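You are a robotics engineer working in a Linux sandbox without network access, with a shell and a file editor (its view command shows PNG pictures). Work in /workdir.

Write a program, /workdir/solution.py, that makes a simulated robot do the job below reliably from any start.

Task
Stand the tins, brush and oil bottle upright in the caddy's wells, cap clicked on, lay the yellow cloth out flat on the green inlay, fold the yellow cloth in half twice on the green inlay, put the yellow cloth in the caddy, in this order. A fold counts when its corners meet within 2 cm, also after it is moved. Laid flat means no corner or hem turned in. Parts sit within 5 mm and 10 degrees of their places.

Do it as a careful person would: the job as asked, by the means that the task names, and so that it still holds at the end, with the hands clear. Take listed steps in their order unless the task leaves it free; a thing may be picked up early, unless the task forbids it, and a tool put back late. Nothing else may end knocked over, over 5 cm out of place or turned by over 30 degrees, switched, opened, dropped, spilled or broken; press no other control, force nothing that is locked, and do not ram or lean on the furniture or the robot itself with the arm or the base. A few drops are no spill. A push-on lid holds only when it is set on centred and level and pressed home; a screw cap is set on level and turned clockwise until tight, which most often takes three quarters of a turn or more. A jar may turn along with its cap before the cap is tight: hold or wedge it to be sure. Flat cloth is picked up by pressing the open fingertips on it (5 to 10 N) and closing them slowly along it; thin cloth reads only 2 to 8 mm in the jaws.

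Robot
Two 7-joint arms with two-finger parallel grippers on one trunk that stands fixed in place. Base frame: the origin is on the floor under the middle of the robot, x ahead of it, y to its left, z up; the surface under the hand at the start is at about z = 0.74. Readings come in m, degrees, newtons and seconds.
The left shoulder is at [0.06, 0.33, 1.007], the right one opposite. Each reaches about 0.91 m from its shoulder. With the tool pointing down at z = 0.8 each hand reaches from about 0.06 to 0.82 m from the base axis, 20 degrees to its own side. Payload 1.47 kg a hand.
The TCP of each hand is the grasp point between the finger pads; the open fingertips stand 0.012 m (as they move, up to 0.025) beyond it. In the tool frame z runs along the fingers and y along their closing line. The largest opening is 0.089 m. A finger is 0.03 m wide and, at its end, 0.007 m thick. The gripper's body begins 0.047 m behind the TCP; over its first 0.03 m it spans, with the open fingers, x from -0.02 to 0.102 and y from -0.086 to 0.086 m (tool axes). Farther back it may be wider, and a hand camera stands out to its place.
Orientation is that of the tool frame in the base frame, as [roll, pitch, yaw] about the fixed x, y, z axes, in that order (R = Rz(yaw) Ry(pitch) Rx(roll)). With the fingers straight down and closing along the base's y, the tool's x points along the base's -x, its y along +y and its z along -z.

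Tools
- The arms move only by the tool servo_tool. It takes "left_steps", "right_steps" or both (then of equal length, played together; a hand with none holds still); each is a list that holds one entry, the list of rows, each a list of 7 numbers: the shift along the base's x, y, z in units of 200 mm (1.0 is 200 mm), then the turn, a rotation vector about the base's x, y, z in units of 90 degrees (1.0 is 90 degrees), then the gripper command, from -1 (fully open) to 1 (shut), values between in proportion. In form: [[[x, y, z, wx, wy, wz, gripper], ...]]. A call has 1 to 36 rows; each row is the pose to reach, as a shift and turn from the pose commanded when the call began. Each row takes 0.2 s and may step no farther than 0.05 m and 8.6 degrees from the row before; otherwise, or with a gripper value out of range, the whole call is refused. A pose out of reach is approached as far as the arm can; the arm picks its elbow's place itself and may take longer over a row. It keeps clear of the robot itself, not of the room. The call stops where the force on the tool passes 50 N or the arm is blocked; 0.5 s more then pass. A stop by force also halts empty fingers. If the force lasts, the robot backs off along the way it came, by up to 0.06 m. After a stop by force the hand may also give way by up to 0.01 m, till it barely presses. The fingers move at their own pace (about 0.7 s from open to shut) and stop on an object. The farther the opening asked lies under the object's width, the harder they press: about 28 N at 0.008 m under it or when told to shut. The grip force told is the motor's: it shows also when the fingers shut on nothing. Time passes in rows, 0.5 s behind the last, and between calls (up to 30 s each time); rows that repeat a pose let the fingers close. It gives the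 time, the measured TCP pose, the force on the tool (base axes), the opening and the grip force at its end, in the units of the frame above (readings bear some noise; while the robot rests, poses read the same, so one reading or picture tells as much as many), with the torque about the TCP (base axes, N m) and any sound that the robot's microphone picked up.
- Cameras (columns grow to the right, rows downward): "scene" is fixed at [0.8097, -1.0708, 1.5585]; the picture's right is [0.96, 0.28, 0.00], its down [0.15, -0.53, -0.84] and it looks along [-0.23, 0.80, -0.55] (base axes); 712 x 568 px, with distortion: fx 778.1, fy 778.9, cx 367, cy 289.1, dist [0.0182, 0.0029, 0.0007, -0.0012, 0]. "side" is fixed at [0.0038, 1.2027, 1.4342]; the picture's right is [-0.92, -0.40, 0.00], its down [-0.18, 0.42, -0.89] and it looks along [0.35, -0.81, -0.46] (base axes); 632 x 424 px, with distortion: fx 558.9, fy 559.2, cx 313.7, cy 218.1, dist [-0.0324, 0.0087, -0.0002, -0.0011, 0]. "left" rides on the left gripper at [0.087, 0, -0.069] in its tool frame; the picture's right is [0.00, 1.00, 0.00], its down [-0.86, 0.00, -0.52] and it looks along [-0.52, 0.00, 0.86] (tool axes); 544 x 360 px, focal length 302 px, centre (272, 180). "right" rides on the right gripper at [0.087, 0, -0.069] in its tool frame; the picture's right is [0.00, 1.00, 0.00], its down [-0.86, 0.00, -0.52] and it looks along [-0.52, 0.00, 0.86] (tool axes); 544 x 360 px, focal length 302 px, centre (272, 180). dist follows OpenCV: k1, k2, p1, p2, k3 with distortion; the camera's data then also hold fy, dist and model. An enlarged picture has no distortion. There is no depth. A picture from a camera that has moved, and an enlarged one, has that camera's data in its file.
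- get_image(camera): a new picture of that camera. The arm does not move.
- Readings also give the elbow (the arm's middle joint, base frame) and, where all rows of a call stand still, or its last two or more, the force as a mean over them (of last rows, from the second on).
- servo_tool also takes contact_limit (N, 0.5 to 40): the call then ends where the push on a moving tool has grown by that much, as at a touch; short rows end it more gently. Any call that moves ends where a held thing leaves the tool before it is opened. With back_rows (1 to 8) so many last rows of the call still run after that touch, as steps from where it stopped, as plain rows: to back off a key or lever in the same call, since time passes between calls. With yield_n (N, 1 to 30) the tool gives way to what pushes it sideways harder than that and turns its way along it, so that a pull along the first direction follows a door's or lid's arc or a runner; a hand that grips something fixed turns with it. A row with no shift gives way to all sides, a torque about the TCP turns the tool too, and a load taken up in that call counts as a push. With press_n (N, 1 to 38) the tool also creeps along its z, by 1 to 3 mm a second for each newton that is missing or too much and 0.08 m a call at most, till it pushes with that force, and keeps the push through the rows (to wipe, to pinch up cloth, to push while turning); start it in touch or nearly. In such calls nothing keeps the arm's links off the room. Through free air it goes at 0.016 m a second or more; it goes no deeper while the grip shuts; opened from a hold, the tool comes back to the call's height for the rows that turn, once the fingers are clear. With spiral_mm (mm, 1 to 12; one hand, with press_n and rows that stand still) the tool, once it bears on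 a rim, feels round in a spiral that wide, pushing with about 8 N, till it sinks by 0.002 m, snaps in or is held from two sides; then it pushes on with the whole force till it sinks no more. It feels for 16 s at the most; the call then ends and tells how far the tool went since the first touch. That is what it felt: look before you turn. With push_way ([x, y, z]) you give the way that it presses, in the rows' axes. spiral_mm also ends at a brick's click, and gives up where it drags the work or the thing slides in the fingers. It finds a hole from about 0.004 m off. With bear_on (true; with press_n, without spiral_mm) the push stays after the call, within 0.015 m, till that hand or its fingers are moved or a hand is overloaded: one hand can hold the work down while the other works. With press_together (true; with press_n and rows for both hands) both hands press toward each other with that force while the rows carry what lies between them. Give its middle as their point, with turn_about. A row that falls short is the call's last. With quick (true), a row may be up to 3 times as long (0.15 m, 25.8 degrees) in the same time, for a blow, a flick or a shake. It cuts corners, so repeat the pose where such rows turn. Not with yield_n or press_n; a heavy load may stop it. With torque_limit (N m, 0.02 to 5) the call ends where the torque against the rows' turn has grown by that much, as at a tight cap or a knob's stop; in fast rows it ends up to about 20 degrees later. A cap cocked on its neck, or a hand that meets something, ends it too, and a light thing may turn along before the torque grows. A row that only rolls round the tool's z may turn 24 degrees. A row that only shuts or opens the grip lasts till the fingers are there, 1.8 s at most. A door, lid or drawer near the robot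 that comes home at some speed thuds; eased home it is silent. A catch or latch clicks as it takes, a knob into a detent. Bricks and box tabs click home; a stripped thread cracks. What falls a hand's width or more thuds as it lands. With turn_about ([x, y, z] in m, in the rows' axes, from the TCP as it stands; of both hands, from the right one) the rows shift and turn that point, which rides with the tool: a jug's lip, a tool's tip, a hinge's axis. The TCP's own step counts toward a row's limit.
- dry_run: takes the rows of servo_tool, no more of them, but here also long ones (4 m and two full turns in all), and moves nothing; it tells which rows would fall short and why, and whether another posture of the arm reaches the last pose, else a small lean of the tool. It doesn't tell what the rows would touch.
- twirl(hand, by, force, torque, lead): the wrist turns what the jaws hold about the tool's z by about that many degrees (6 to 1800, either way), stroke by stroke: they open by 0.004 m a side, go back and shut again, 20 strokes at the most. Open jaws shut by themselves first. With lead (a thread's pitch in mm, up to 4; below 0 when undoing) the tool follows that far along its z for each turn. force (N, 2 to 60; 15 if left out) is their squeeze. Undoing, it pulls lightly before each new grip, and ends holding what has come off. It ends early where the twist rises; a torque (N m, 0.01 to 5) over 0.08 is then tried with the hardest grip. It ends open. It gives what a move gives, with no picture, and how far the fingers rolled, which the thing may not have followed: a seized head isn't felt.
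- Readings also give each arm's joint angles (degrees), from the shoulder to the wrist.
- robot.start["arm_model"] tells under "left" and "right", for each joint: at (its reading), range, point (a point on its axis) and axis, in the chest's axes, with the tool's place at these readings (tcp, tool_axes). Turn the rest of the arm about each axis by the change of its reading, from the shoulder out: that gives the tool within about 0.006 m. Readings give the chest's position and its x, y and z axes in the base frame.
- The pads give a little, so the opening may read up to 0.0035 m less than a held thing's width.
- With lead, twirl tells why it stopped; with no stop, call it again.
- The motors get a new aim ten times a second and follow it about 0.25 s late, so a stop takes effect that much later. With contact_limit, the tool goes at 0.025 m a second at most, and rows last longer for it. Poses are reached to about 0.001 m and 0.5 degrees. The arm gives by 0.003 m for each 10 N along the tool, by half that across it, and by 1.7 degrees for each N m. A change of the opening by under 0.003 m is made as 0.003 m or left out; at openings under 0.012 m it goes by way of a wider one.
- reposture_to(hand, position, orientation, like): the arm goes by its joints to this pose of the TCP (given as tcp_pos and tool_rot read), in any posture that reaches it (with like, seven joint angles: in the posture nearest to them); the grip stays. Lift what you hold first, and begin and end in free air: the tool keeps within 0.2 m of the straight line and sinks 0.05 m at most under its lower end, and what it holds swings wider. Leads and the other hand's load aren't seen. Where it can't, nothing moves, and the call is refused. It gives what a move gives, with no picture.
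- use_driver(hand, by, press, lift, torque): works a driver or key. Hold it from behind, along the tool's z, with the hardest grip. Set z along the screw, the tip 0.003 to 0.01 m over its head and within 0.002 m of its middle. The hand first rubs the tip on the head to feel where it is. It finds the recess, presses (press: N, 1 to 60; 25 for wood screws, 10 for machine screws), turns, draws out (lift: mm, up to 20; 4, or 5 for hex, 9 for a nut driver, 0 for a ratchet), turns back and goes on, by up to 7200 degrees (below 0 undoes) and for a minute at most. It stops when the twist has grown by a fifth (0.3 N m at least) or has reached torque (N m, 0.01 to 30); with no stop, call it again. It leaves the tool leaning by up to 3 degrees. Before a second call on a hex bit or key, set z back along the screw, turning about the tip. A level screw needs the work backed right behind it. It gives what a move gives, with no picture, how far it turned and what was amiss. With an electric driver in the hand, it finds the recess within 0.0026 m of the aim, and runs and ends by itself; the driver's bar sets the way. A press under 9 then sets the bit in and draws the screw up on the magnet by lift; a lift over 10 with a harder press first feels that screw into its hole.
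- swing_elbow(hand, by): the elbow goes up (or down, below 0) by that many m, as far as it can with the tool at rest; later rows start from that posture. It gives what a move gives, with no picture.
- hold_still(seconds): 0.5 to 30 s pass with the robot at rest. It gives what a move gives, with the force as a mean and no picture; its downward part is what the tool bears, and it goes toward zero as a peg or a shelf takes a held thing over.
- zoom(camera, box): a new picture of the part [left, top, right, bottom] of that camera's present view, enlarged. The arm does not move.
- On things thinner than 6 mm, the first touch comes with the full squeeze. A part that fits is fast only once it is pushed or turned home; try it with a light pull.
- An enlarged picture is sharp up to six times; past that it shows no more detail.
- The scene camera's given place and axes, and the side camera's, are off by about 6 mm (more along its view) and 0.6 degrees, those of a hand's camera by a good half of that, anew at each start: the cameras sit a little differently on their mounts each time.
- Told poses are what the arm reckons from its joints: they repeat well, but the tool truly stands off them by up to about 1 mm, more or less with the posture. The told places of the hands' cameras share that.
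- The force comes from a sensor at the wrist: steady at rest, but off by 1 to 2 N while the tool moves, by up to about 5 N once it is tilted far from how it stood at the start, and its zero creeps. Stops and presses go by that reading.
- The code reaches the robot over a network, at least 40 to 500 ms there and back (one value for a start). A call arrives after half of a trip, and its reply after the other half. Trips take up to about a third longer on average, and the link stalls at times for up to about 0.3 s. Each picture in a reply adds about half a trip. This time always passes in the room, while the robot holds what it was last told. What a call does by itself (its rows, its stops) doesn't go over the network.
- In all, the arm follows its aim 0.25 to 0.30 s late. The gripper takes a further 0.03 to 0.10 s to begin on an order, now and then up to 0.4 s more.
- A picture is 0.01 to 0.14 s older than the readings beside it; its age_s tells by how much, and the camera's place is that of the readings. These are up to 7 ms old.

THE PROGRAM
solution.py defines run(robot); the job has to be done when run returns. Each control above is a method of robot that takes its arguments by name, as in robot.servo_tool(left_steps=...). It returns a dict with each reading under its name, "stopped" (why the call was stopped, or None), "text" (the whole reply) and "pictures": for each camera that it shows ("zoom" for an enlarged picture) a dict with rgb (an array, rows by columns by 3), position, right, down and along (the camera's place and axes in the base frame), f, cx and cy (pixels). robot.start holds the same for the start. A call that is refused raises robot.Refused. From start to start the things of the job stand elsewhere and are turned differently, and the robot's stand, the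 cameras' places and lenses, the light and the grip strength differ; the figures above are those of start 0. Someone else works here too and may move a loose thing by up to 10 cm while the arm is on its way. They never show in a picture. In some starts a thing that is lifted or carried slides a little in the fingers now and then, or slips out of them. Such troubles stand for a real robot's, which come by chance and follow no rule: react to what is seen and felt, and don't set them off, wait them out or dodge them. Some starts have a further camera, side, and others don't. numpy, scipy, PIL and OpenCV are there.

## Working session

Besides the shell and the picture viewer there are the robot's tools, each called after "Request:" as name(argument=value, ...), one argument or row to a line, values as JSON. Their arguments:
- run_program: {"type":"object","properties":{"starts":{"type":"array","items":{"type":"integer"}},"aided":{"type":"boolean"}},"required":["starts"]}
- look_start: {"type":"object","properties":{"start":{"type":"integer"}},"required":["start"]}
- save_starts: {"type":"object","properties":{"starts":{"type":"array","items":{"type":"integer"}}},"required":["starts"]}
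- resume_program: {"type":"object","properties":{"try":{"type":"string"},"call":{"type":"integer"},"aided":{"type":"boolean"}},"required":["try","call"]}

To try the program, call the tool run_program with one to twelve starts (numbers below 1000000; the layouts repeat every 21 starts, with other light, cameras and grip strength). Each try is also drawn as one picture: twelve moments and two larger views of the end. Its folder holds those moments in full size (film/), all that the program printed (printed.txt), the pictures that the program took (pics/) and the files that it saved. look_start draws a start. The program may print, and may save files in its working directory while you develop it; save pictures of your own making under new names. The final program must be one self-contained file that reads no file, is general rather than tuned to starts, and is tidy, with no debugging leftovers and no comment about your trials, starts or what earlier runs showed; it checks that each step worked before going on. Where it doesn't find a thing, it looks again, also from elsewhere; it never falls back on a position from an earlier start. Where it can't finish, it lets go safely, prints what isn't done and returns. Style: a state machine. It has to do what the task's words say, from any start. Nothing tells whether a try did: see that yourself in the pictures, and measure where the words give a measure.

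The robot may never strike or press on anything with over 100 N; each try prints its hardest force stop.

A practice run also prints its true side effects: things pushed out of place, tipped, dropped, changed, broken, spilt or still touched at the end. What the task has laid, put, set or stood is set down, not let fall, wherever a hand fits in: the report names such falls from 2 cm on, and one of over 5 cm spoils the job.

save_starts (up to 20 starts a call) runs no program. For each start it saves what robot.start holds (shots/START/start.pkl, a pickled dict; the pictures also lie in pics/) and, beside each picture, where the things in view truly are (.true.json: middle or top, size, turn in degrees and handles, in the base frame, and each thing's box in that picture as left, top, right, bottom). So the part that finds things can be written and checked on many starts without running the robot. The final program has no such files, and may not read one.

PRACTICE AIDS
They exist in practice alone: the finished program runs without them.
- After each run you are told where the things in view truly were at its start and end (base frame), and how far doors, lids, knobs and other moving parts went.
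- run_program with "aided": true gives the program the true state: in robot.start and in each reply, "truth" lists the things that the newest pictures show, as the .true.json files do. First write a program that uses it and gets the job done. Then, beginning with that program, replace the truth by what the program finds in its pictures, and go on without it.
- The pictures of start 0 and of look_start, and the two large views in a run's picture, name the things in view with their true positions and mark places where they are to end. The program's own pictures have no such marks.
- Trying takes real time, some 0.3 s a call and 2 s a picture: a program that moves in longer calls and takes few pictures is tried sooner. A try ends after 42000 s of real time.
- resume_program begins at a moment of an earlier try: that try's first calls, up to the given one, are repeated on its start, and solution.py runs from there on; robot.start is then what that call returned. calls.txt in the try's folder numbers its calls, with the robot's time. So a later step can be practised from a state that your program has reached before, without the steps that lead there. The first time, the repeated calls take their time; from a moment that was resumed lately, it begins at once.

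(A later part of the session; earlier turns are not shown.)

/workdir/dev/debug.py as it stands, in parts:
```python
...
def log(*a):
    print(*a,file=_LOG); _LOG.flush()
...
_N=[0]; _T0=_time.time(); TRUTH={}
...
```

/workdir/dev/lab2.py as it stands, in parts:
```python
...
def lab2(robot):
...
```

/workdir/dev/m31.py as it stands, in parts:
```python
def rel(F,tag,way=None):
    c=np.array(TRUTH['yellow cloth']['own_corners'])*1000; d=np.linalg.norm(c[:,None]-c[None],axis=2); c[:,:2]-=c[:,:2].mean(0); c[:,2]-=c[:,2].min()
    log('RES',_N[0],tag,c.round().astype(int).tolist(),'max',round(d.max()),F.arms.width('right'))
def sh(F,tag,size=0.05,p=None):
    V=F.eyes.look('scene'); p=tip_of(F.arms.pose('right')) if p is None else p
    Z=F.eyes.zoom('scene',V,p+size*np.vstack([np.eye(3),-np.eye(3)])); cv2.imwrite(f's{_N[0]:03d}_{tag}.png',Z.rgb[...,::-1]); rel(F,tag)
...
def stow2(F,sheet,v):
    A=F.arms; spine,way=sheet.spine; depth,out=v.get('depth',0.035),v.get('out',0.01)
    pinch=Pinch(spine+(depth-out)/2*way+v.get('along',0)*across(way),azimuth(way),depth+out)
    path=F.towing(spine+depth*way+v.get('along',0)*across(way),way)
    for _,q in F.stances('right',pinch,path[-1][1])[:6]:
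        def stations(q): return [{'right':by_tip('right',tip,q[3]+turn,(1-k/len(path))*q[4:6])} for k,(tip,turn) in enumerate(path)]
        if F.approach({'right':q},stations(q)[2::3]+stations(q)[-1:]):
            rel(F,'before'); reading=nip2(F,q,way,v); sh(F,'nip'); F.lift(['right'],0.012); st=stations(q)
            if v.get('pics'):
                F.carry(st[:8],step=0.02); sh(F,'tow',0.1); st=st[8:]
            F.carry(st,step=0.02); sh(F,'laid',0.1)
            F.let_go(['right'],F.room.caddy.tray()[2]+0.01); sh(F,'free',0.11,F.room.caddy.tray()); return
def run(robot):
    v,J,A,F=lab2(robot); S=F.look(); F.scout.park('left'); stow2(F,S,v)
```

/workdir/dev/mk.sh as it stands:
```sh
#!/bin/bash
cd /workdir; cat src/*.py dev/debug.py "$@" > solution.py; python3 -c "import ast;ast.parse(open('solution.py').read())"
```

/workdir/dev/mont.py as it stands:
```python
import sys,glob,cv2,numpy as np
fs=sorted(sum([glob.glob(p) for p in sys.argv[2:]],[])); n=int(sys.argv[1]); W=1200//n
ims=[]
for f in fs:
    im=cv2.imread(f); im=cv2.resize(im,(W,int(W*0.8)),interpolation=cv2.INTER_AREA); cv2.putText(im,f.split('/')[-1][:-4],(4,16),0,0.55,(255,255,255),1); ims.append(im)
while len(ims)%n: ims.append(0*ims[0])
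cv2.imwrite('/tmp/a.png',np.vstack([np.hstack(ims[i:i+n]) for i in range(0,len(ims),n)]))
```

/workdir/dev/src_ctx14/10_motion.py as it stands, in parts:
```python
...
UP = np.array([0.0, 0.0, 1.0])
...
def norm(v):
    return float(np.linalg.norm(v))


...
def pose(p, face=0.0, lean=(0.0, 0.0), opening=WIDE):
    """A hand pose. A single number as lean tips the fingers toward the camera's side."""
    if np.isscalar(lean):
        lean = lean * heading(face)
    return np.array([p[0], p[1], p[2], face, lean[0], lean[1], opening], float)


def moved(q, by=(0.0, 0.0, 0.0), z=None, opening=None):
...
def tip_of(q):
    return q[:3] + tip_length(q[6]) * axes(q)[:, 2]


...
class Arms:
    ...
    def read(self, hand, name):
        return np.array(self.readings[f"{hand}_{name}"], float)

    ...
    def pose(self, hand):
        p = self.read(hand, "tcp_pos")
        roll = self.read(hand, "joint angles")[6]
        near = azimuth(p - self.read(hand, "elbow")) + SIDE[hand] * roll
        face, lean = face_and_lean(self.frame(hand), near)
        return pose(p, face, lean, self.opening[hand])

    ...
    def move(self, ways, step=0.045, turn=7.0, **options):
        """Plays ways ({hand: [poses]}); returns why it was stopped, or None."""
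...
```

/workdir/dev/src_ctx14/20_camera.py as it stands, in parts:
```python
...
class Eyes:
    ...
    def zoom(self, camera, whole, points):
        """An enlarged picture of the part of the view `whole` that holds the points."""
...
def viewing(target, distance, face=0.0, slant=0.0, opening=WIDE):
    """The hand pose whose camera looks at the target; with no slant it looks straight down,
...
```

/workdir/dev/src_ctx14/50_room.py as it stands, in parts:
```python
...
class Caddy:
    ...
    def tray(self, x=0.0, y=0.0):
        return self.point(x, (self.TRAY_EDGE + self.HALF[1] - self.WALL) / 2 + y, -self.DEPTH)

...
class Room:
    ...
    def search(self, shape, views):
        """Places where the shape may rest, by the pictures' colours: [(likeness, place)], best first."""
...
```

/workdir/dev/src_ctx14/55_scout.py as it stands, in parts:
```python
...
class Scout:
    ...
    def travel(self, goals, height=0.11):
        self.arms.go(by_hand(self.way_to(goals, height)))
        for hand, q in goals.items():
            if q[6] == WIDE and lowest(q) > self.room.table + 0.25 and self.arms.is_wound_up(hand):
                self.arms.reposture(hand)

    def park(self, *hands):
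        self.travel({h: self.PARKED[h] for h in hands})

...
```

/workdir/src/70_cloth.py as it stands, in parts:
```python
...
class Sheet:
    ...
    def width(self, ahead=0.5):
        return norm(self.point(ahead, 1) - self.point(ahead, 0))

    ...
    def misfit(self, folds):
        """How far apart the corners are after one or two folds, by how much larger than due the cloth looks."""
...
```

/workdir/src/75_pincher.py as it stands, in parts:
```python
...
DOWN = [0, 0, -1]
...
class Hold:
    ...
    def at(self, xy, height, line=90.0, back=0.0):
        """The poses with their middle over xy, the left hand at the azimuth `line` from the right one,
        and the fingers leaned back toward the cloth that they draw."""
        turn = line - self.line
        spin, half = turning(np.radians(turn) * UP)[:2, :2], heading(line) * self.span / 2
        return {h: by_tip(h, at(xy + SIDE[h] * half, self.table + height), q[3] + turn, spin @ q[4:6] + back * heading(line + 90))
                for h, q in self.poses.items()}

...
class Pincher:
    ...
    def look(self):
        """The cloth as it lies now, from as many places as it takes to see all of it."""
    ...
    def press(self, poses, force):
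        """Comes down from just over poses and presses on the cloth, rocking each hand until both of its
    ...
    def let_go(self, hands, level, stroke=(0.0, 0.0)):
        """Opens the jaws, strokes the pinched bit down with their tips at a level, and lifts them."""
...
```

Request:
resume_program(
  try="090_start5",
  call=328,
  aided=true,
)

```text
start 5: the program ran to its end; ended at 712 s after 34 calls; force stops 0; side effects: none; picture: runs/092_start5/film.png
truly, at the start (base frame, m): polish tin middle [0.492, -0.244, 0.762], turned -87.0 degrees; wax tin middle [0.459, -0.33, 0.762], turned -12.0 degrees; oil bottle middle [0.525, -0.349, 0.782], turned 143.0 degrees; dusting brush middle [0.5, -0.144, 0.748], turned 35.0 degrees; black bottle cap middle [0.504, -0.458, 0.749], turned 160.0 degrees; yellow cloth middle [0.699, 0.022, 0.756], its own corners [[0.645, 0.07, 0.741], [0.58, 0.041, 0.757], [0.754, -0.099, 0.743], [0.743, 0.064, 0.742]], 23% lying open; green inlay top [0.738, 0.177, 0.74], turned -90.0 degrees; caddy top [0.698, -0.288, 0.745], turned -90.0 degrees; caddy middle [0.698, -0.32, 0.753], turned -90.0 degrees
truly, at the end (base frame, m): polish tin middle [0.492, -0.244, 0.762], turned -87.0 degrees; wax tin middle [0.459, -0.33, 0.762], turned -12.0 degrees; oil bottle middle [0.525, -0.349, 0.782], turned 143.0 degrees; dusting brush middle [0.59, -0.176, 0.748], turned -87.0 degrees; black bottle cap middle [0.504, -0.458, 0.749], turned 160.0 degrees; yellow cloth middle [0.682, -0.303, 0.753], its own corners [[0.761, -0.298, 0.746], [0.694, -0.194, 0.761], [0.818, -0.234, 0.769], [0.78, -0.217, 0.747]], 30% lying open; green inlay top [0.738, 0.177, 0.74], turned -90.0 degrees; caddy top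 [0.698, -0.288, 0.745], turned -90.0 degrees; caddy middle [0.698, -0.32, 0.753], turned -90.0 degrees; blue t-shirt middle [0.645, 0.332, 0.762], its own corners (two of the hem, then the upper outer ends) [[0.594, 0.309, 0.743], [0.649, 0.338, 0.742], [0.677, 0.27, 0.741], [0.601, 0.447, 0.741]], the middle of its top edge [0.69, 0.367, 0.742], 22% lying open
```

Request:
resume_program(
  try="090_start5",
  call=328,
  aided=true,
)

```text
start 5: the program ran to its end; ended at 710 s after 30 calls; force stops 0; side effects: none; picture: runs/093_start5/film.png
truly, at the start (base frame, m): polish tin middle [0.492, -0.244, 0.762], turned -87.0 degrees; wax tin middle [0.459, -0.33, 0.762], turned -12.0 degrees; oil bottle middle [0.525, -0.349, 0.782], turned 143.0 degrees; dusting brush middle [0.5, -0.144, 0.748], turned 35.0 degrees; black bottle cap middle [0.504, -0.458, 0.749], turned 160.0 degrees; yellow cloth middle [0.699, 0.022, 0.756], its own corners [[0.645, 0.07, 0.741], [0.58, 0.041, 0.757], [0.754, -0.099, 0.743], [0.743, 0.064, 0.742]], 23% lying open; green inlay top [0.738, 0.177, 0.74], turned -90.0 degrees; caddy top [0.698, -0.288, 0.745], turned -90.0 degrees; caddy middle [0.698, -0.32, 0.753], turned -90.0 degrees
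truly, at the end (base frame, m): polish tin middle [0.492, -0.244, 0.762], turned -87.0 degrees; wax tin middle [0.459, -0.33, 0.762], turned -12.0 degrees; oil bottle middle [0.525, -0.349, 0.782], turned 143.0 degrees; dusting brush middle [0.59, -0.178, 0.748], turned -86.0 degrees; black bottle cap middle [0.504, -0.458, 0.749], turned 160.0 degrees; yellow cloth middle [0.679, -0.29, 0.752], its own corners [[0.767, -0.303, 0.746], [0.697, -0.179, 0.773], [0.817, -0.217, 0.754], [0.776, -0.199, 0.749]], 31% lying open; green inlay top [0.738, 0.177, 0.74], turned -90.0 degrees; caddy top [0.698, -0.288, 0.745], turned -90.0 degrees; caddy middle [0.698, -0.32, 0.753], turned -90.0 degrees; blue t-shirt middle [0.645, 0.332, 0.762], its own corners (two of the hem, then the upper outer ends) [[0.594, 0.309, 0.743], [0.649, 0.338, 0.742], [0.677, 0.27, 0.741], [0.601, 0.447, 0.741]], the middle of its top edge [0.69, 0.367, 0.742], 22% lying open
```

```bash
cd /workdir; grep -h "JOB\|RES\|TROUBLE" runs/09[1-3]*/log.txt | cut -c1-200; python3 dev/mont.py 5 "runs/09[1-3]*/s[0-9]*.png"
```

```text
JOB {'run': '090_start5', 'call': 328, 'pics': 1}
RES 8 before [[58, -22, 5], [-60, -69, 0], [16, 70, 5], [-12, 20, 5]] max 158 0.0444
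RES lean 3.699991697668244 0.0033626815905218304
RES 18 pressed [[58, -21, 5], [-60, -68, 0], [15, 70, 5], [-13, 20, 5]] max 157 0.0448
RES shut 0.0041 28.2
RES 21 nip [[54, -26, 1], [-56, -59, 0], [16, 68, 1], [-14, 18, 2]] max 146 0.0041
RES 26 tow [[41, -38, 0], [-67, -40, 0], [33, 58, 0], [-7, 21, 0]] max 140 0.0041
RES 29 laid [[-10, -56, 0], [-53, 38, 2], [47, 2, 27], [16, 16, 1]] max 110 0.0041
RES 33 free [[-10, -56, 0], [-54, 40, 0], [48, 0, 28], [16, 16, 1]] max 112 0.02
JOB {'run': '090_start5', 'call': 328, 'tilt': 20, 'pics': 1}
RES 8 before [[58, -22, 5], [-60, -69, 0], [16, 70, 5], [-12, 20, 5]] max 158 0.0444
RES lean 3.7999842110597117 0.0034538217963720765
RES 19 pressed [[58, -22, 5], [-60, -68, 0], [16, 70, 5], [-12, 20, 5]] max 158 0.0448
RES shut 0.0041 28.1
RES 22 nip [[54, -24, 1], [-54, -64, 0], [14, 70, 1], [-14, 18, 2]] max 149 0.0041
RES 27 tow [[46, -37, 0], [-70, -44, 0], [30, 59, 0], [-6, 21, 0]] max 144 0.0041
RES 30 laid [[-3, -62, 0], [-70, 42, 15], [57, 3, 22], [16, 18, 1]] max 133 0.0041
RES 34 free [[-2, -62, 0], [-69, 42, 15], [55, 2, 23], [17, 19, 1]] max 131 0.02
JOB {'run': '090_start5', 'call': 328, 'depth': 0.022, 'out': 0.008}
RES 8 before [[58, -22, 5], [-60, -69, 0], [16, 70, 5], [-12, 20, 5]] max 158 0.03
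RES lean 4.70029046175012 0.0030421425729814234
RES shut 0.0043 28.1
RES 20 nip [[58, -22, 5], [-60, -68, 0], [16, 71, 5], [-14, 20, 6]] max 158 0.0043
RES 26 laid [[2, -80, 0], [-66, 46, 26], [52, 8, 8], [11, 25, 3]] max 146 0.0041
RES 30 free [[3, -78, 0], [-67, 46, 27], [53, 8, 8], [12, 26, 3]] max 145 0.02
```

View /tmp/a.png

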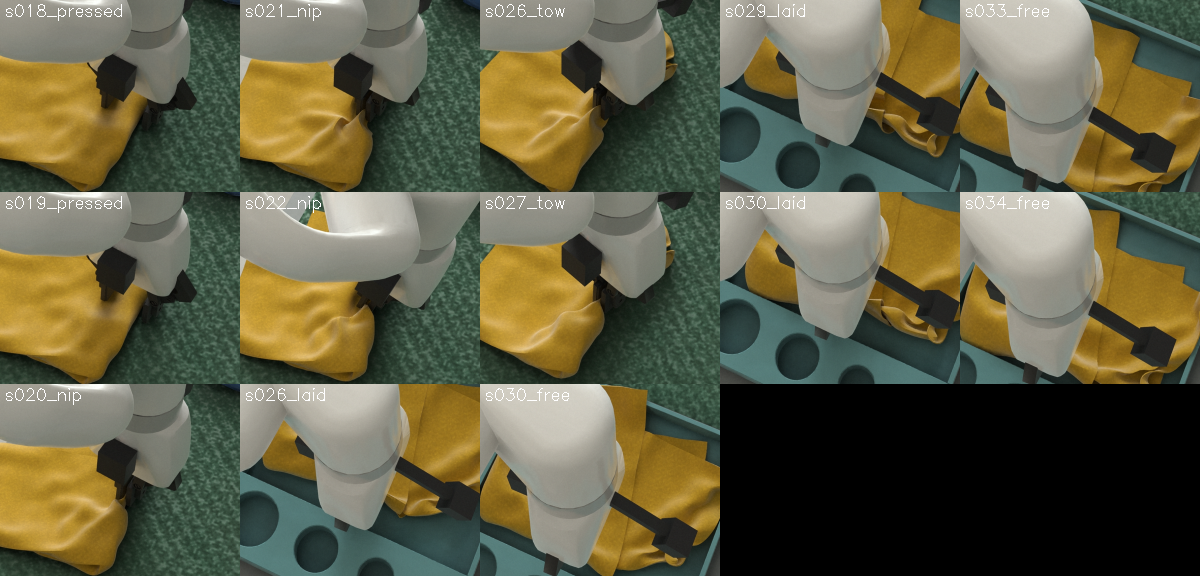

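```bash
cd /workdir; tail -5 runs/089_start9/calls.txt; head -3 runs/089_start9/calls.txt; wc -l runs/089_start9/calls.txt; tail -8 runs/089_start9/log.txt | cut -c1-250; head -4 runs/089_start9/log.txt | cut -c1-250
```

```text
218 422.8 s servo_tool
219 424.6 s servo_tool
220 429.9 s servo_tool
221 430.1 s get_image
222 430.4 s zoom
1 4.8 s servo_tool
2 7.6 s servo_tool
3 10.4 s servo_tool
222 runs/089_start9/calls.txt
RES 129 laid [[24, 321, 0], [16, 322, 5], [13, 324, 2], [17, 322, 2]] tip [147.0, 302.0, 10.0] n [124, 132, 136, 131] max 12 [(0.0048, 28.1), (0.0021, 27.5)]
#130 servo_tool t=422.8 real12  n1 L[0.4587, 0.174, 0.7721][-90, -15, 0] F[-0.1, 0.5, 0.0] w0.0141 g0.0 n1 R[0.4578, 0.0211, 0.7751][-90, -15, 18] F[-0.2, -0.3, -0.9] w0.0141 g0.0
#131 servo_tool t=424.6 real12  n5 L[0.4598, 0.1734, 0.8282][-90, -15, 0] F[-0.2, 0.6, -0.8] w0.0201 g0.0 n5 R[0.4582, 0.0216, 0.8312][-90, -15, 18] F[-0.2, -0.4, -0.9] w0.0201 g0.0
#132 servo_tool t=429.9 real6  n23 R[0.3596, -0.3798, 1.0793][0, 0, 0] F[-0.2, 0.3, -0.6] w0.0888 g0.2
#133 get_image t=None real1 {'camera': 'scene'}
#134 zoom t=None real1 {'camera': 'scene', 'box': [331, 224, 449, 318]}
   SHOT free [[6, -2, -2], [-1, 0, 3], [-5, 2, 0], [0, 0, 0]] max 12 w [0.0201, 0.0888]
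RES 134 free [[22, 320, 0], [15, 322, 5], [11, 323, 2], [16, 321, 2]] tip [147.0, 302.0, 63.0] n [141, 145, 150, 145] max 12 [(0.0201, 0.1), (0.0888, 0.2)]
JOB {'run': '079_start9', 'call': 88, 'first': 1}
   inlay 0.307 -0.129 0.29400000000000004 0 [0.54868176, -0.27042677, 0.76477614] 0.15790664794848885 [-0.0018733219488191967, -0.0017039004967375712, 0.004560665706310373, 0.0017871893606833888, 0.00024717513119658125, 0.00037338586973491164]
   caddy [0.54868176, -0.27042677, 0.76477614] 0.15790664794848885 1.0 [-0.00177447, -0.0009133, 0.00138272, 0.00297467, -0.0019998, 0.0018079]
#1 servo_tool t=171.7 real2  n3 L[0.4395, 0.0508, 1.115][0, 31, 0] F[-0.2, 0.2, 0.2] w0.0888 g0.1 n3 R[0.3606, -0.3798, 1.0802][0, 0, 0] F[0.2, -0.1, -0.2] w0.0888 g0.0
```

```bash
cd /workdir; python3 - <<'E'
s=open('dev/m31.py').read()
s=s.replace("v,J,A,F=lab2(robot); S=F.look(); F.scout.park('left'); stow2(F,S,v)","v,J,A,F=lab2(robot); S=F.look(); rel(F,'start')\n    if S.misfit(2)<0.05: F.scout.park('left'); stow2(F,S,v)")
open('dev/m31.py','w').write(s)
E
cat > dev/jobs.txt <<'E'
dict(run='089_start9',call=222,pics=1)
E
: > dev/variant.txt; dev/mk.sh dev/lab2.py dev/m31.py
```

```text
(no output)
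```

Request:
resume_program(
  try="089_start9",
  call=222,
  aided=true,
)

```text
start 9: the program ran to its end; ended at 482 s after 32 calls; force stops 0; side effects: none; picture: runs/094_start9/film.png
truly, at the start (base frame, m): polish tin middle [0.358, -0.185, 0.762], turned -168.0 degrees; wax tin middle [0.33, -0.364, 0.762], turned 113.0 degrees; oil bottle middle [0.333, -0.301, 0.782], turned 73.0 degrees; dusting brush middle [0.463, -0.07, 0.748], turned 13.0 degrees; black bottle cap middle [0.326, -0.44, 0.749], turned 136.0 degrees; yellow cloth middle [0.486, 0.041, 0.757], its own corners [[0.405, 0.061, 0.741], [0.372, 0.008, 0.762], [0.581, -0.027, 0.741], [0.606, 0.154, 0.742]], 31% lying open; green inlay top [0.588, 0.227, 0.74], turned -90.0 degrees; caddy top [0.548, -0.238, 0.745], turned -90.0 degrees; caddy middle [0.548, -0.27, 0.753], turned -90.0 degrees
truly, at the end (base frame, m): polish tin middle [0.358, -0.185, 0.762], turned -168.0 degrees; wax tin middle [0.33, -0.364, 0.762], turned 113.0 degrees; oil bottle middle [0.333, -0.301, 0.782], turned 73.0 degrees; dusting brush middle [0.546, -0.433, 0.748], turned -88.0 degrees; black bottle cap middle [0.326, -0.44, 0.749], turned 136.0 degrees; yellow cloth middle [0.551, -0.246, 0.748], its own corners [[0.649, -0.178, 0.746], [0.648, -0.175, 0.752], [0.649, -0.169, 0.749], [0.645, -0.171, 0.749]], 26% lying open; green inlay top [0.588, 0.227, 0.74], turned -90.0 degrees; caddy top [0.548, -0.238, 0.745], turned -90.0 degrees; caddy middle [0.548, -0.27, 0.753], turned -90.0 degrees; blue t-shirt middle [0.495, 0.382, 0.762], its own corners (two of the hem, then the upper outer ends) [[0.444, 0.359, 0.743], [0.499, 0.388, 0.742], [0.527, 0.32, 0.741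], [0.451, 0.497, 0.741]], the middle of its top edge [0.54, 0.417, 0.742], 22% lying open
```

```bash
cd /workdir; d=$(ls -d runs/* | tail -1); grep -h "JOB\|RES\|TROUBLE" $d/log.txt | cut -c1-200; python3 dev/mont.py 5 "$d/s[0-9]*.png"
```

```text
JOB {'run': '089_start9', 'call': 222, 'pics': 1}
RES 5 start [[8, -1, 0], [0, 0, 5], [-5, 2, 2], [-2, -2, 2]] max 13 0.0888
RES 8 before [[8, -1, 0], [0, 0, 5], [-5, 2, 2], [-2, -2, 2]] max 13 0.0447
RES lean 3.4994587522421914 0.0031799631896354706
RES 17 pressed [[8, -1, 0], [0, 1, 5], [-5, 2, 2], [-2, -2, 2]] max 13 0.0447
RES shut 0.0039 28.0
RES 20 nip [[8, 0, 0], [0, 0, 4], [-6, 2, 2], [-3, -2, 1]] max 14 0.0039
RES 25 tow [[7, -3, 0], [1, 0, 5], [-5, 3, 2], [-3, -1, 1]] max 14 0.0033
RES 28 laid [[1, -5, 0], [0, -2, 6], [2, 4, 3], [-2, 2, 2]] max 10 0.0033
RES 32 free [[1, -5, 0], [0, -2, 6], [1, 4, 3], [-3, 2, 3]] max 9 0.0204
```

```bash
cd /workdir; cat > dev/st.py <<'E'
"stow: shift of the stack at the pinch"
import sys,re,glob,numpy as np
for pat in sys.argv[1:]:
  for d in sorted(glob.glob('/workdir/runs/'+pat),key=lambda d:int(d.split('start')[-1])):
    on=0
    for l in open(d+'/log.txt'):
        t=l.split()
        if not t: continue
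        if t[0]=='=====' and t[1]=='stow_cloth': on=1; pre=c; w=[]; pr=''
        if on and t[0] in('NIP','PINCH','SLACK'): w.append(t[0][0]+'%.0f'%(1000*float(re.findall(r'0\.\d+',l.split('[')[1])[0])))
        if on and t[0]=='press': pr=' '.join(t[2:5])
        if on==1 and t[0]=='laid':
            P=np.array(eval(l.split('laid')[1].split('tips')[0]),float); tip=eval(l.split('tips')[1])[1]; on=2
        if t[0]=='SHEET' and ' c ' in l:
            c=np.array(eval(re.search(r' c (.*) pairs',l).group(1)),float)
            if on==2:
                f=lambda c:round(np.linalg.norm(c[:,None]-c[None],axis=2).max())
                print(d.split('/')[-1],'shift',(P-pre).mean(0).round()[:2],'tip-corner',round(tip[0]-P[:,0].mean()),w,pr,'x',(pre[:,0]-pre[:,0].mean()).round(),'->',-(c[:,1]-c[:,1].mean()).round(),f(pre),'->',f(c)); on=0
E
python3 dev/st.py '090_*' '078_*'; grep -h "^#\|press" runs/094_start9/log.txt | sed -n '8,30p' | cut -c1-200
```

```text
090_start0 shift [ 4. -2.] tip-corner 101 ['N11', 'P5'] 4.7 -0.03 [0. x [ 14.  -4. -14.   4.] -> [  7.   4. -12.   2.] 30 -> 21
090_start2 shift [-12.  -5.] tip-corner 121 ['N11', 'P10'] 4.4 0.1 [-3.2 x [-2. -1.  1.  2.] -> [-4. -3. -1.  9.] 11 -> 16
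090_start5 shift [-15.  -5.] tip-corner 126 ['N11', 'P11'] 5.3 0.48 [-4. x [ 4. -2. -2.  0.] -> [-0.  9. -6. -2.] 11 -> 17
090_start6 shift [-14.   0.] tip-corner 124 ['S5', 'N4', 'P4'] 3.9 -0.4 [-3.7 x [-4. -2.  6. -1.] -> [-3. -1.  4. -0.] 13 -> 10
090_start9 shift [-11.  -4.] tip-corner 117 ['N6', 'P5'] 4.7 0.2 [-3.7 x [ 8. -4. -4. -0.] -> [ 5. -1. -3. -0.] 14 -> 9
090_start11 shift [-10.   0.] tip-corner 121 ['N10', 'P10'] 5.8 -0.08 [-3.9 x [ 2.  4. -4. -1.] -> [ 2.  9. -7. -3.] 11 -> 16
090_start13 shift [-7.  1.] tip-corner 120 ['S4', 'N3', 'P3'] 5.3 -0.16 [-3.91 x [-2. -0.  6. -3.] -> [-5. -4. -1.  9.] 11 -> 15
090_start18 shift [-6.  2.] tip-corner 115 ['S4', 'N3', 'P3'] 5.5 0.1 [-3.9 x [-4. -2.  5.  1.] -> [-6. -4. -2. 12.] 15 -> 22
078_start27 shift [ 9. 12.] tip-corner 97 ['N4', 'P4'] 4.3 0.12 [-3.7 x [ 2. 12. -8. -6.] -> [ 4.  8. -8. -4.] 22 -> 21
078_start30 shift [-8.  0.] tip-corner 114 ['N10', 'P10'] 4.2 0.14 [-4.1 x [ 8. -6. -7.  6.] -> [ 4.  2. -6.  0.] 16 -> 12
078_start30 shift [-18.  -9.] tip-corner 123 ['N11', 'P11'] 6.0 -0.02 [-3.5 x [ 4. -2. -4.  2.] -> [-1.  7. -6. -1.] 11 -> 16
078_start32 shift [-4.  5.] tip-corner 114 ['N10', 'P9'] 4.8 -0.1 [-3.71 x [  9.   2. -17.   5.] -> [  6.  12. -18.  -0.] 29 -> 31
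078_start33 shift [-24. -12.] tip-corner 126 ['N11', 'P11'] 6.1 0.12 [-3.68 x [ 8. -2. -2. -4.] -> [ 4. 12. -8. -8.] 13 -> 21
#8 servo_tool t=450.6 real3  n18 R[0.4568, 0.0912, 0.792][89, 0, 0] F[-0.2, 0.1, -0.8] w0.0447 g0.0
#9 servo_tool t=451.8 real1  n2 R[0.457, 0.0907, 0.7747][89, 0, 0] F[-0.1, 0.2, -0.7] w0.0447 g0.0
#10 servo_tool t=452.7 real2  n1 R[0.4575, 0.0911, 0.7674][89, 0, 0] F[-0.2, -0.1, 0.0] w0.0447 g0.6
#11 servo_tool t=454.2 real6 {'press_n': 4.3, 'push_way': [0, 0, -1]} n4 R[0.4579, 0.0913, 0.7663][89, 0, 0] F[-0.4, -0.9, 4.2] w0.0453 g0.9
   press right 4.9 -1.02 [-0.2  0.3]
#12 servo_tool t=455.8 real6 {'press_n': 4.3, 'push_way': [0, 0, -1]} n4 R[0.4578, 0.0912, 0.7659][89, -1, 0] F[0.2, -0.7, 4.1] w0.0447 g1.1
   press right 4.8 -1.2 [-1.    0.12]
#13 servo_tool t=457.4 real7 {'press_n': 4.3, 'push_way': [0, 0, -1]} n4 R[0.458, 0.0912, 0.7655][89, -2, 0] F[0.2, -0.8, 3.9] w0.0447 g0.3
   press right 4.6 -0.96 [-2.09  0.34]
#14 servo_tool t=458.9 real7 {'press_n': 4.3, 'push_way': [0, 0, -1]} n4 R[0.4577, 0.0914, 0.765][89, -3, 0] F[0.2, -0.9, 4.2] w0.0453 g0.0
   press right 4.9 -1.1 [-2.7   0.25]
#15 servo_tool t=460.4 real9 {'press_n': 4.3, 'push_way': [0, 0, -1]} n4 R[0.4581, 0.0916, 0.765][89, -3, 0] F[-0.5, -1.7, 5.1] w0.0447 g0.1
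   press right 5.8 -0.1 [-3.49  0.36]
#16 get_image t=None real2 {'camera': 'scene'}
#17 zoom t=None real3 {'camera': 'scene', 'box': [355, 238, 474, 333]}
RES 17 pressed [[8, -1, 0], [0, 1, 5], [-5, 2, 2], [-2, -2, 2]] max 13 0.0447
#18 servo_tool t=464.6 real26 {'press_n': 4.3, 'push_way': [0, 0, -1]} n11 R[0.4357, 0.0936, 0.7722][89, -4, 1] F[0.2, 1.1, 6.1] w0.0039 g28.0
#19 get_image t=None real2 {'camera': 'scene'}
#20 zoom t=None real3 {'camera': 'scene', 'box': [345, 232, 464, 327]}
#21 servo_tool t=466.6 real9 {'press_n': 3, 'push_way': [0, 0, -1]} n3 R[0.4356, 0.093, 0.7727][89, -4, 0] F[0.2, 0.6, 4.2] w0.0039 g27.8
#22 servo_tool t=467.8 real8  n2 R[0.4346, 0.0914, 0.7826][89, -4, 0] F[-0.3, 0.2, 0.2] w0.0033 g27.4
#23 servo_tool t=470.1 real14  n8 R[0.5052, 0.0607, 0.7878][72, 0, 0] F[-0.3, 0.4, -0.6] w0.0033 g28.0
#24 get_image t=None real2 {'camera': 'scene'}
```

```bash
cd /workdir; python3 - <<'E'
s=open('dev/m31.py').read()
s=s.replace("c[:,:2]-=c[:,:2].mean(0); c[:,2]-=c[:,2].min()","m=c[:,:2].mean(0); c[:,:2]-=m; c[:,2]-=c[:,2].min()").replace("F.arms.width('right'))","F.arms.width('right'),'mean',m.round(),'tip',(1000*tip_of(F.arms.pose('right'))[:2]-m).round())")
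s=s.replace("F.let_go(['right'],F.room.caddy.tray()[2]+0.01); sh(F,'free',0.11,F.room.caddy.tray()); return","return")
s=s.replace("sh(F,'nip'); F.lift","F.eyes.look('scene'); rel(F,'nip'); F.lift").replace("sh(F,'laid',0.1)","F.eyes.look('scene'); rel(F,'laid')")
open('dev/m31.py','w').write(s)
E
cat > dev/jobs.txt <<'E'
dict(run='089_start9',call=222,depth=0.028)
dict(run='089_start9',call=222,depth=0.0315)
dict(run='089_start9',call=222,depth=0.0385)
dict(run='089_start9',call=222,depth=0.042)
E
: > dev/variant.txt; dev/mk.sh dev/lab2.py dev/m31.py
```

```text
(no output)
```

Request:
resume_program(
  try="089_start9",
  call=222,
  aided=true,
)

```text
start 9: the program ran to its end; ended at 481 s after 25 calls; force stops 0; side effects: polishing cloth is still touched; picture: runs/095_start9/film.png
truly, at the start (base frame, m): polish tin middle [0.358, -0.185, 0.762], turned -168.0 degrees; wax tin middle [0.33, -0.364, 0.762], turned 113.0 degrees; oil bottle middle [0.333, -0.301, 0.782], turned 73.0 degrees; dusting brush middle [0.463, -0.07, 0.748], turned 13.0 degrees; black bottle cap middle [0.326, -0.44, 0.749], turned 136.0 degrees; yellow cloth middle [0.486, 0.041, 0.757], its own corners [[0.405, 0.061, 0.741], [0.372, 0.008, 0.762], [0.581, -0.027, 0.741], [0.606, 0.154, 0.742]], 31% lying open; green inlay top [0.588, 0.227, 0.74], turned -90.0 degrees; caddy top [0.548, -0.238, 0.745], turned -90.0 degrees; caddy middle [0.548, -0.27, 0.753], turned -90.0 degrees
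truly, at the end (base frame, m): polish tin middle [0.358, -0.185, 0.762], turned -168.0 degrees; wax tin middle [0.33, -0.364, 0.762], turned 113.0 degrees; oil bottle middle [0.333, -0.301, 0.782], turned 73.0 degrees; dusting brush middle [0.546, -0.433, 0.748], turned -88.0 degrees; black bottle cap middle [0.326, -0.44, 0.749], turned 136.0 degrees; yellow cloth middle [0.55, -0.243, 0.75], its own corners [[0.647, -0.179, 0.746], [0.644, -0.176, 0.755], [0.645, -0.161, 0.751], [0.641, -0.165, 0.75]], 25% lying open; green inlay top [0.588, 0.227, 0.74], turned -90.0 degrees; caddy top [0.548, -0.238, 0.745], turned -90.0 degrees; caddy middle [0.548, -0.27, 0.753], turned -90.0 degrees; blue t-shirt middle [0.495, 0.382, 0.762], its own corners (two of the hem, then the upper outer ends) [[0.444, 0.359, 0.743], [0.499, 0.388, 0.742], [0.527, 0.32, 0.741], [0.451, 0.497, 0.741]], the middle of its top edge [0.54, 0.417, 0.742], 22% lying open
```

Request:
resume_program(
  try="089_start9",
  call=222,
  aided=true,
)

```text
start 9: the program ran to its end; ended at 479 s after 24 calls; force stops 0; side effects: polishing cloth is still touched; picture: runs/096_start9/film.png
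truly, at the start (base frame, m): polish tin middle [0.358, -0.185, 0.762], turned -168.0 degrees; wax tin middle [0.33, -0.364, 0.762], turned 113.0 degrees; oil bottle middle [0.333, -0.301, 0.782], turned 73.0 degrees; dusting brush middle [0.463, -0.07, 0.748], turned 13.0 degrees; black bottle cap middle [0.326, -0.44, 0.749], turned 136.0 degrees; yellow cloth middle [0.486, 0.041, 0.757], its own corners [[0.405, 0.061, 0.741], [0.372, 0.008, 0.762], [0.581, -0.027, 0.741], [0.606, 0.154, 0.742]], 31% lying open; green inlay top [0.588, 0.227, 0.74], turned -90.0 degrees; caddy top [0.548, -0.238, 0.745], turned -90.0 degrees; caddy middle [0.548, -0.27, 0.753], turned -90.0 degrees
truly, at the end (base frame, m): polish tin middle [0.358, -0.185, 0.762], turned -168.0 degrees; wax tin middle [0.33, -0.364, 0.762], turned 113.0 degrees; oil bottle middle [0.333, -0.301, 0.782], turned 73.0 degrees; dusting brush middle [0.546, -0.433, 0.748], turned -88.0 degrees; black bottle cap middle [0.326, -0.44, 0.749], turned 136.0 degrees; yellow cloth middle [0.546, -0.243, 0.751], its own corners [[0.642, -0.175, 0.746], [0.641, -0.177, 0.76], [0.64, -0.164, 0.752], [0.636, -0.168, 0.752]], 24% lying open; green inlay top [0.588, 0.227, 0.74], turned -90.0 degrees; caddy top [0.548, -0.238, 0.745], turned -90.0 degrees; caddy middle [0.548, -0.27, 0.753], turned -90.0 degrees; blue t-shirt middle [0.495, 0.382, 0.762], its own corners (two of the hem, then the upper outer ends) [[0.444, 0.359, 0.743], [0.499, 0.388, 0.742], [0.527, 0.32, 0.741], [0.451, 0.497, 0.741]], the middle of its top edge [0.54, 0.417, 0.742], 22% lying open
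```

Request:
resume_program(
  try="089_start9",
  call=222,
  aided=true,
)

```text
start 9: the program ran to its end; ended at 498 s after 26 calls; force stops 0; side effects: polishing cloth is still touched; picture: runs/097_start9/film.png
truly, at the start (base frame, m): polish tin middle [0.358, -0.185, 0.762], turned -168.0 degrees; wax tin middle [0.33, -0.364, 0.762], turned 113.0 degrees; oil bottle middle [0.333, -0.301, 0.782], turned 73.0 degrees; dusting brush middle [0.463, -0.07, 0.748], turned 13.0 degrees; black bottle cap middle [0.326, -0.44, 0.749], turned 136.0 degrees; yellow cloth middle [0.486, 0.041, 0.757], its own corners [[0.405, 0.061, 0.741], [0.372, 0.008, 0.762], [0.581, -0.027, 0.741], [0.606, 0.154, 0.742]], 31% lying open; green inlay top [0.588, 0.227, 0.74], turned -90.0 degrees; caddy top [0.548, -0.238, 0.745], turned -90.0 degrees; caddy middle [0.548, -0.27, 0.753], turned -90.0 degrees
truly, at the end (base frame, m): polish tin middle [0.358, -0.185, 0.762], turned -168.0 degrees; wax tin middle [0.33, -0.364, 0.762], turned 113.0 degrees; oil bottle middle [0.333, -0.301, 0.782], turned 73.0 degrees; dusting brush middle [0.546, -0.433, 0.748], turned -88.0 degrees; black bottle cap middle [0.326, -0.44, 0.749], turned 136.0 degrees; yellow cloth middle [0.547, -0.246, 0.751], its own corners [[0.645, -0.178, 0.746], [0.617, -0.173, 0.757], [0.642, -0.162, 0.751], [0.639, -0.167, 0.751]], 24% lying open; green inlay top [0.588, 0.227, 0.74], turned -90.0 degrees; caddy top [0.548, -0.238, 0.745], turned -90.0 degrees; caddy middle [0.548, -0.27, 0.753], turned -90.0 degrees; blue t-shirt middle [0.495, 0.382, 0.762], its own corners (two of the hem, then the upper outer ends) [[0.444, 0.359, 0.743], [0.499, 0.388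, 0.742], [0.527, 0.32, 0.741], [0.451, 0.497, 0.741]], the middle of its top edge [0.54, 0.417, 0.742], 22% lying open
```

Request:
resume_program(
  try="089_start9",
  call=222,
  aided=true,
)

```text
start 9: the program ran to its end; ended at 479 s after 23 calls; force stops 0; side effects: polishing cloth is still touched; picture: runs/098_start9/film.png
truly, at the start (base frame, m): polish tin middle [0.358, -0.185, 0.762], turned -168.0 degrees; wax tin middle [0.33, -0.364, 0.762], turned 113.0 degrees; oil bottle middle [0.333, -0.301, 0.782], turned 73.0 degrees; dusting brush middle [0.463, -0.07, 0.748], turned 13.0 degrees; black bottle cap middle [0.326, -0.44, 0.749], turned 136.0 degrees; yellow cloth middle [0.486, 0.041, 0.757], its own corners [[0.405, 0.061, 0.741], [0.372, 0.008, 0.762], [0.581, -0.027, 0.741], [0.606, 0.154, 0.742]], 31% lying open; green inlay top [0.588, 0.227, 0.74], turned -90.0 degrees; caddy top [0.548, -0.238, 0.745], turned -90.0 degrees; caddy middle [0.548, -0.27, 0.753], turned -90.0 degrees
truly, at the end (base frame, m): polish tin middle [0.358, -0.185, 0.762], turned -168.0 degrees; wax tin middle [0.33, -0.364, 0.762], turned 113.0 degrees; oil bottle middle [0.333, -0.301, 0.782], turned 73.0 degrees; dusting brush middle [0.546, -0.433, 0.748], turned -88.0 degrees; black bottle cap middle [0.326, -0.44, 0.749], turned 136.0 degrees; yellow cloth middle [0.548, -0.253, 0.752], its own corners [[0.643, -0.181, 0.746], [0.633, -0.183, 0.755], [0.64, -0.173, 0.749], [0.637, -0.175, 0.748]], 22% lying open; green inlay top [0.588, 0.227, 0.74], turned -90.0 degrees; caddy top [0.548, -0.238, 0.745], turned -90.0 degrees; caddy middle [0.548, -0.27, 0.753], turned -90.0 degrees; blue t-shirt middle [0.495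, 0.382, 0.762], its own corners (two of the hem, then the upper outer ends) [[0.444, 0.359, 0.743], [0.499, 0.388, 0.742], [0.527, 0.32, 0.741], [0.451, 0.497, 0.741]], the middle of its top edge [0.54, 0.417, 0.742], 22% lying open
```

```bash
cd /workdir; for d in $(ls -d runs/* | tail -4); do grep -h "JOB\|RES\|TROUBLE" $d/log.txt | grep -v "start \[" | cut -c1-200; done
```

```text
JOB {'run': '089_start9', 'call': 222, 'depth': 0.028}
RES 8 before [[8, -1, 0], [0, 0, 5], [-5, 2, 2], [-2, -2, 2]] max 13 0.0381 mean [325. 194.] tip [ 135. -103.]
RES lean 4.701888481056797 0.003701166698154143
RES shut 0.0072 11.1
RES 20 nip [[7, 0, 0], [4, -2, 7], [-7, 2, 2], [-4, -1, 2]] max 14 0.0033 mean [321. 193.] tip [ 122. -102.]
RES 25 laid [[3, -9, 0], [0, -6, 9], [1, 9, 5], [-3, 5, 4]] max 19 0.0033 mean [ 644. -170.] tip [ -95. -129.]
JOB {'run': '089_start9', 'call': 222, 'depth': 0.0315}
RES 8 before [[8, -1, 0], [0, 0, 5], [-5, 2, 2], [-2, -2, 2]] max 13 0.0411 mean [325. 194.] tip [ 133. -104.]
RES lean 4.099553794456063 0.0034761435810612756
RES shut 0.0084 9.2
RES 19 nip [[6, 0, 0], [4, -1, 7], [-6, 2, 2], [-4, -1, 2]] max 13 0.0051 mean [314. 194.] tip [ 123. -101.]
RES 24 laid [[2, -4, 0], [1, -6, 14], [0, 8, 6], [-4, 3, 6]] max 16 0.0027 mean [ 640. -171.] tip [ -90. -127.]
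JOB {'run': '089_start9', 'call': 222, 'depth': 0.0385}
RES 8 before [[8, -1, 0], [0, 0, 5], [-5, 2, 2], [-2, -2, 2]] max 13 0.048 mean [325. 194.] tip [ 130. -103.]
RES lean 3.5999278030265844 0.003491693821609145
RES shut 0.0063 3.0
RES 21 nip [[8, 0, 0], [2, 1, 5], [-6, 1, 2], [-2, -2, 1]] max 14 0.0063 mean [312. 181.] tip [118. -91.]
RES 26 laid [[9, -8, 0], [-19, -3, 11], [6, 8, 5], [3, 3, 5]] max 30 0.0033 mean [ 636. -170.] tip [ -87. -128.]
JOB {'run': '089_start9', 'call': 222, 'depth': 0.042}
RES 8 before [[8, -1, 0], [0, 0, 5], [-5, 2, 2], [-2, -2, 2]] max 13 0.0513 mean [325. 194.] tip [ 128. -103.]
RES lean 3.299999730390241 0.003401918316957856
RES shut 0.0057 3.2
RES 18 nip [[7, 1, 0], [3, -1, 6], [-6, 1, 2], [-3, -2, 1]] max 13 0.0036 mean [310. 180.] tip [117. -88.]
RES 23 laid [[5, -3, 0], [-5, -5, 9], [2, 5, 3], [-1, 3, 2]] max 14 0.0036 mean [ 638. -178.] tip [ -89. -120.]
```

```bash
cd /workdir; cat > dev/m32.py <<'E'
def side(F,tag):
    if not SIDEVIEW: return F.eyes.look('scene'),rel(F,tag)
    V=F.eyes.look('left'); p=tip_of(F.arms.pose('right'))+0.012*UP
    Z=F.eyes.zoom('left',V,p+0.04*np.vstack([np.eye(3),-np.eye(3)])); cv2.imwrite(f's{_N[0]:03d}_{tag}.png',Z.rgb[...,::-1]); rel(F,tag)
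def nip2(F,q,way,v):
    global SIDEVIEW; SIDEVIEW=v.get('side')
    A=F.arms; h='right'; w=q[6]; o1=v.get('o1',0.014)
    if SIDEVIEW: F.scout.travel({'left':viewing(tip_of(q)+0.01*UP,0.3,90,-35)},0.04)
    reading=F.press({h:q},v.get('f',5)); p=A.pose(h)
    for a,b in v.get('stages',[(w,o1)]):
        p=A.pose(h); a=p[6]
        A.move({h:[moved(p,at(way,0)*(a-o)/2,opening=o) for o in (*np.linspace(a,b,int((a-b)/0.005)+1),b,b)]},press_n=reading,push_way=DOWN); side(F,f'o{b*1000:.0f}')
    p=moved(A.pose(h),v.get('up',0.008)*UP); A.move({h:[p,moved(p,opening=0),moved(p,opening=0)]}); log('RES shut',A.width(h),A.read(h,'finger_force'))
    for _ in range(3):
        if A.read(h,'finger_force')<16: A.move({h:[moved(A.pose(h),opening=o) for o in (0.007,0,0)]})
    side(F,'shut')
    if SIDEVIEW: F.scout.park('left')
    F.lift=lambda hands,height: None
E
cat > dev/jobs.txt <<'E'
dict(run='089_start9',call=222,depth=0.0385,side=1,stages=[(0,0.034),(0,0.023),(0,0.014)])
dict(run='089_start9',call=222,depth=0.0315)
E
: > dev/variant.txt; dev/mk.sh dev/lab2.py dev/m31.py dev/m32.py; grep -n "def viewing" -A10 src/20_camera.py
```

```text
159:def viewing(target, distance, face=0.0, slant=0.0, opening=WIDE):
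160-    """The hand pose whose camera looks at the target; with no slant it looks straight down,
161-    with a positive one it stands off to the camera's side of the hand."""
162-    q = pose((0, 0, 0), face, 31.1 - slant, opening)
163-    frame = axes(q)
164-    along = frame @ np.array([-0.517, 0.0, 0.856])
165-    q[:3] = np.asarray(target, float) - distance * along - frame @ CAMERA_MOUNT
166-    return q
167-
168-
169-def shares(rgb, blur=0.8):
```

Request:
resume_program(
  try="089_start9",
  call=222,
  aided=true,
)

```text
start 9: the program crashed; ended at 453 s after 9 calls; force stops 0; side effects: none; picture: runs/099_start9/film.png
truly, at the start (base frame, m): polish tin middle [0.358, -0.185, 0.762], turned -168.0 degrees; wax tin middle [0.33, -0.364, 0.762], turned 113.0 degrees; oil bottle middle [0.333, -0.301, 0.782], turned 73.0 degrees; dusting brush middle [0.463, -0.07, 0.748], turned 13.0 degrees; black bottle cap middle [0.326, -0.44, 0.749], turned 136.0 degrees; yellow cloth middle [0.486, 0.041, 0.757], its own corners [[0.405, 0.061, 0.741], [0.372, 0.008, 0.762], [0.581, -0.027, 0.741], [0.606, 0.154, 0.742]], 31% lying open; green inlay top [0.588, 0.227, 0.74], turned -90.0 degrees; caddy top [0.548, -0.238, 0.745], turned -90.0 degrees; caddy middle [0.548, -0.27, 0.753], turned -90.0 degrees
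truly, at the end (base frame, m): polish tin middle [0.358, -0.185, 0.762], turned -168.0 degrees; wax tin middle [0.33, -0.364, 0.762], turned 113.0 degrees; oil bottle middle [0.333, -0.301, 0.782], turned 73.0 degrees; dusting brush middle [0.546, -0.433, 0.748], turned -88.0 degrees; black bottle cap middle [0.326, -0.44, 0.749], turned 136.0 degrees; yellow cloth middle [0.391, 0.093, 0.743], its own corners [[0.333, 0.193, 0.741], [0.325, 0.194, 0.746], [0.32, 0.196, 0.743], [0.323, 0.192, 0.743]], 26% lying open; green inlay top [0.588, 0.227, 0.74], turned -90.0 degrees; caddy top [0.548, -0.238, 0.745], turned -90.0 degrees; blue t-shirt middle [0.495, 0.382, 0.762], its own corners (two of the hem, then the upper outer ends) [[0.444, 0.359, 0.743], [0.499, 0.388, 0.742], [0.527, 0.32, 0.741], [0.451, 0.497, 0.741]], the middle of its top edge [0.54, 0.417, 0.742], 22% lying open; caddy middle [0.548, -0.27, 0.753], turned -90.0 degrees
Traceback (most recent call last):
  File "solution.py", line 2553, in run
    if S.misfit(2)<0.05: F.scout.park('left'); stow2(F,S,v)
                                               ~~~~~^^^^^^^
  File "solution.py", line 2546, in stow2
    rel(F,'before'); reading=nip2(F,q,way,v); F.eyes.look('scene'); rel(F,'nip'); F.lift(['right'],0.012); st=stations(q)
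                             ~~~~^^^^^^^^^^^
  File "solution.py", line 2561, in nip2
    if SIDEVIEW: F.scout.travel({'left':viewing(tip_of(q)+0.01*UP,0.3,90,-35)},0.04)
                 ~~~~~~~~~~~~~~^^^^^^^^^^^^^^^^^^^^^^^^^^^^^^^^^^^^^^^^^^^^^^^^^^^^^
  File "solution.py", line 966, in travel
    self.arms.go(by_hand(self.way_to(goals, height)))
    ~~~~~~~~~~~~^^^^^^^^^^^^^^^^^^^^^^^^^^^^^^^^^^^^^
  File "solution.py", line 304, in go
    raise Trouble(f"the {h} hand did not arrive ({stopped or 'out of reach'})")
<run_path>.Trouble: the left hand did not arrive (fell short)
```

Request:
resume_program(
  try="089_start9",
  call=222,
  aided=true,
)

```text
start 9: the program ran to its end; ended at 478 s after 25 calls; force stops 0; side effects: polishing cloth is still touched; picture: runs/100_start9/film.png
truly, at the start (base frame, m): polish tin middle [0.358, -0.185, 0.762], turned -168.0 degrees; wax tin middle [0.33, -0.364, 0.762], turned 113.0 degrees; oil bottle middle [0.333, -0.301, 0.782], turned 73.0 degrees; dusting brush middle [0.463, -0.07, 0.748], turned 13.0 degrees; black bottle cap middle [0.326, -0.44, 0.749], turned 136.0 degrees; yellow cloth middle [0.486, 0.041, 0.757], its own corners [[0.405, 0.061, 0.741], [0.372, 0.008, 0.762], [0.581, -0.027, 0.741], [0.606, 0.154, 0.742]], 31% lying open; green inlay top [0.588, 0.227, 0.74], turned -90.0 degrees; caddy top [0.548, -0.238, 0.745], turned -90.0 degrees; caddy middle [0.548, -0.27, 0.753], turned -90.0 degrees
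truly, at the end (base frame, m): polish tin middle [0.358, -0.185, 0.762], turned -168.0 degrees; wax tin middle [0.33, -0.364, 0.762], turned 113.0 degrees; oil bottle middle [0.333, -0.301, 0.782], turned 73.0 degrees; dusting brush middle [0.546, -0.433, 0.748], turned -88.0 degrees; black bottle cap middle [0.326, -0.44, 0.749], turned 136.0 degrees; yellow cloth middle [0.55, -0.242, 0.75], its own corners [[0.648, -0.176, 0.746], [0.646, -0.173, 0.755], [0.649, -0.166, 0.751], [0.645, -0.168, 0.75]], 24% lying open; green inlay top [0.588, 0.227, 0.74], turned -90.0 degrees; caddy top [0.548, -0.238, 0.745], turned -90.0 degrees; caddy middle [0.548, -0.27, 0.753], turned -90.0 degrees; blue t-shirt middle [0.495, 0.382, 0.762], its own corners (two of the hem, then the upper outer ends) [[0.444, 0.359, 0.743], [0.499, 0.388, 0.742], [0.527, 0.32, 0.741], [0.451, 0.497, 0.741]], the middle of its top edge [0.54, 0.417, 0.742], 22% lying open
```

```bash
cd /workdir; for d in $(ls -d runs/* | tail -2); do grep -h "JOB\|RES\|TROUBLE" $d/log.txt | grep -v "start \[" | cut -c1-200; done;  python3 dev/mont.py 4 "$(ls -d runs/* | tail -2 | head -1)/s[0-9]*.png"
```

```text
JOB {'run': '089_start9', 'call': 222, 'depth': 0.0385, 'side': 1, 'stages': [(0, 0.034), (0, 0.023), (0, 0.014)]}
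RES 8 before [[8, -1, 0], [0, 0, 5], [-5, 2, 2], [-2, -2, 2]] max 13 0.048 mean [325. 194.] tip [ 130. -103.]
JOB {'run': '089_start9', 'call': 222, 'depth': 0.0315}
RES 8 before [[8, -1, 0], [0, 0, 5], [-5, 2, 2], [-2, -2, 2]] max 13 0.0411 mean [325. 194.] tip [ 133. -103.]
RES 19 o14 [[8, -1, 0], [0, 0, 5], [-5, 2, 2], [-2, -2, 2]] max 13 0.0144 mean [323. 195.] tip [ 122. -103.]
RES shut 0.0033 27.7
RES 21 shut [[7, 0, 0], [1, -2, 6], [-6, 2, 3], [-3, -1, 2]] max 13 0.0033 mean [321. 193.] tip [ 123. -100.]
RES 22 nip [[7, 0, 0], [1, -2, 6], [-6, 2, 3], [-3, -1, 2]] max 13 0.0033 mean [321. 193.] tip [ 123. -100.]
RES 25 laid [[1, -5, 0], [-1, -2, 9], [2, 5, 5], [-2, 3, 4]] max 11 0.0033 mean [ 647. -171.] tip [ -97. -126.]Traceback (most recent call last):
  File "/workdir/dev/mont.py", line 7, in <module>
    cv2.imwrite('/tmp/a.png',np.vstack([np.hstack(ims[i:i+n]) for i in range(0,len(ims),n)]))
                             ~~~~~~~~~^^^^^^^^^^^^^^^^^^^^^^^^^^^^^^^^^^^^^^^^^^^^^^^^^^^^^^
    return _nx.concatenate(arrs, 0, dtype=dtype, casting=casting)
           ~~~~~~~~~~~~~~~^^^^^^^^^^^^^^^^^^^^^^^^^^^^^^^^^^^^^^^
ValueError: need at least one array to concatenate
```

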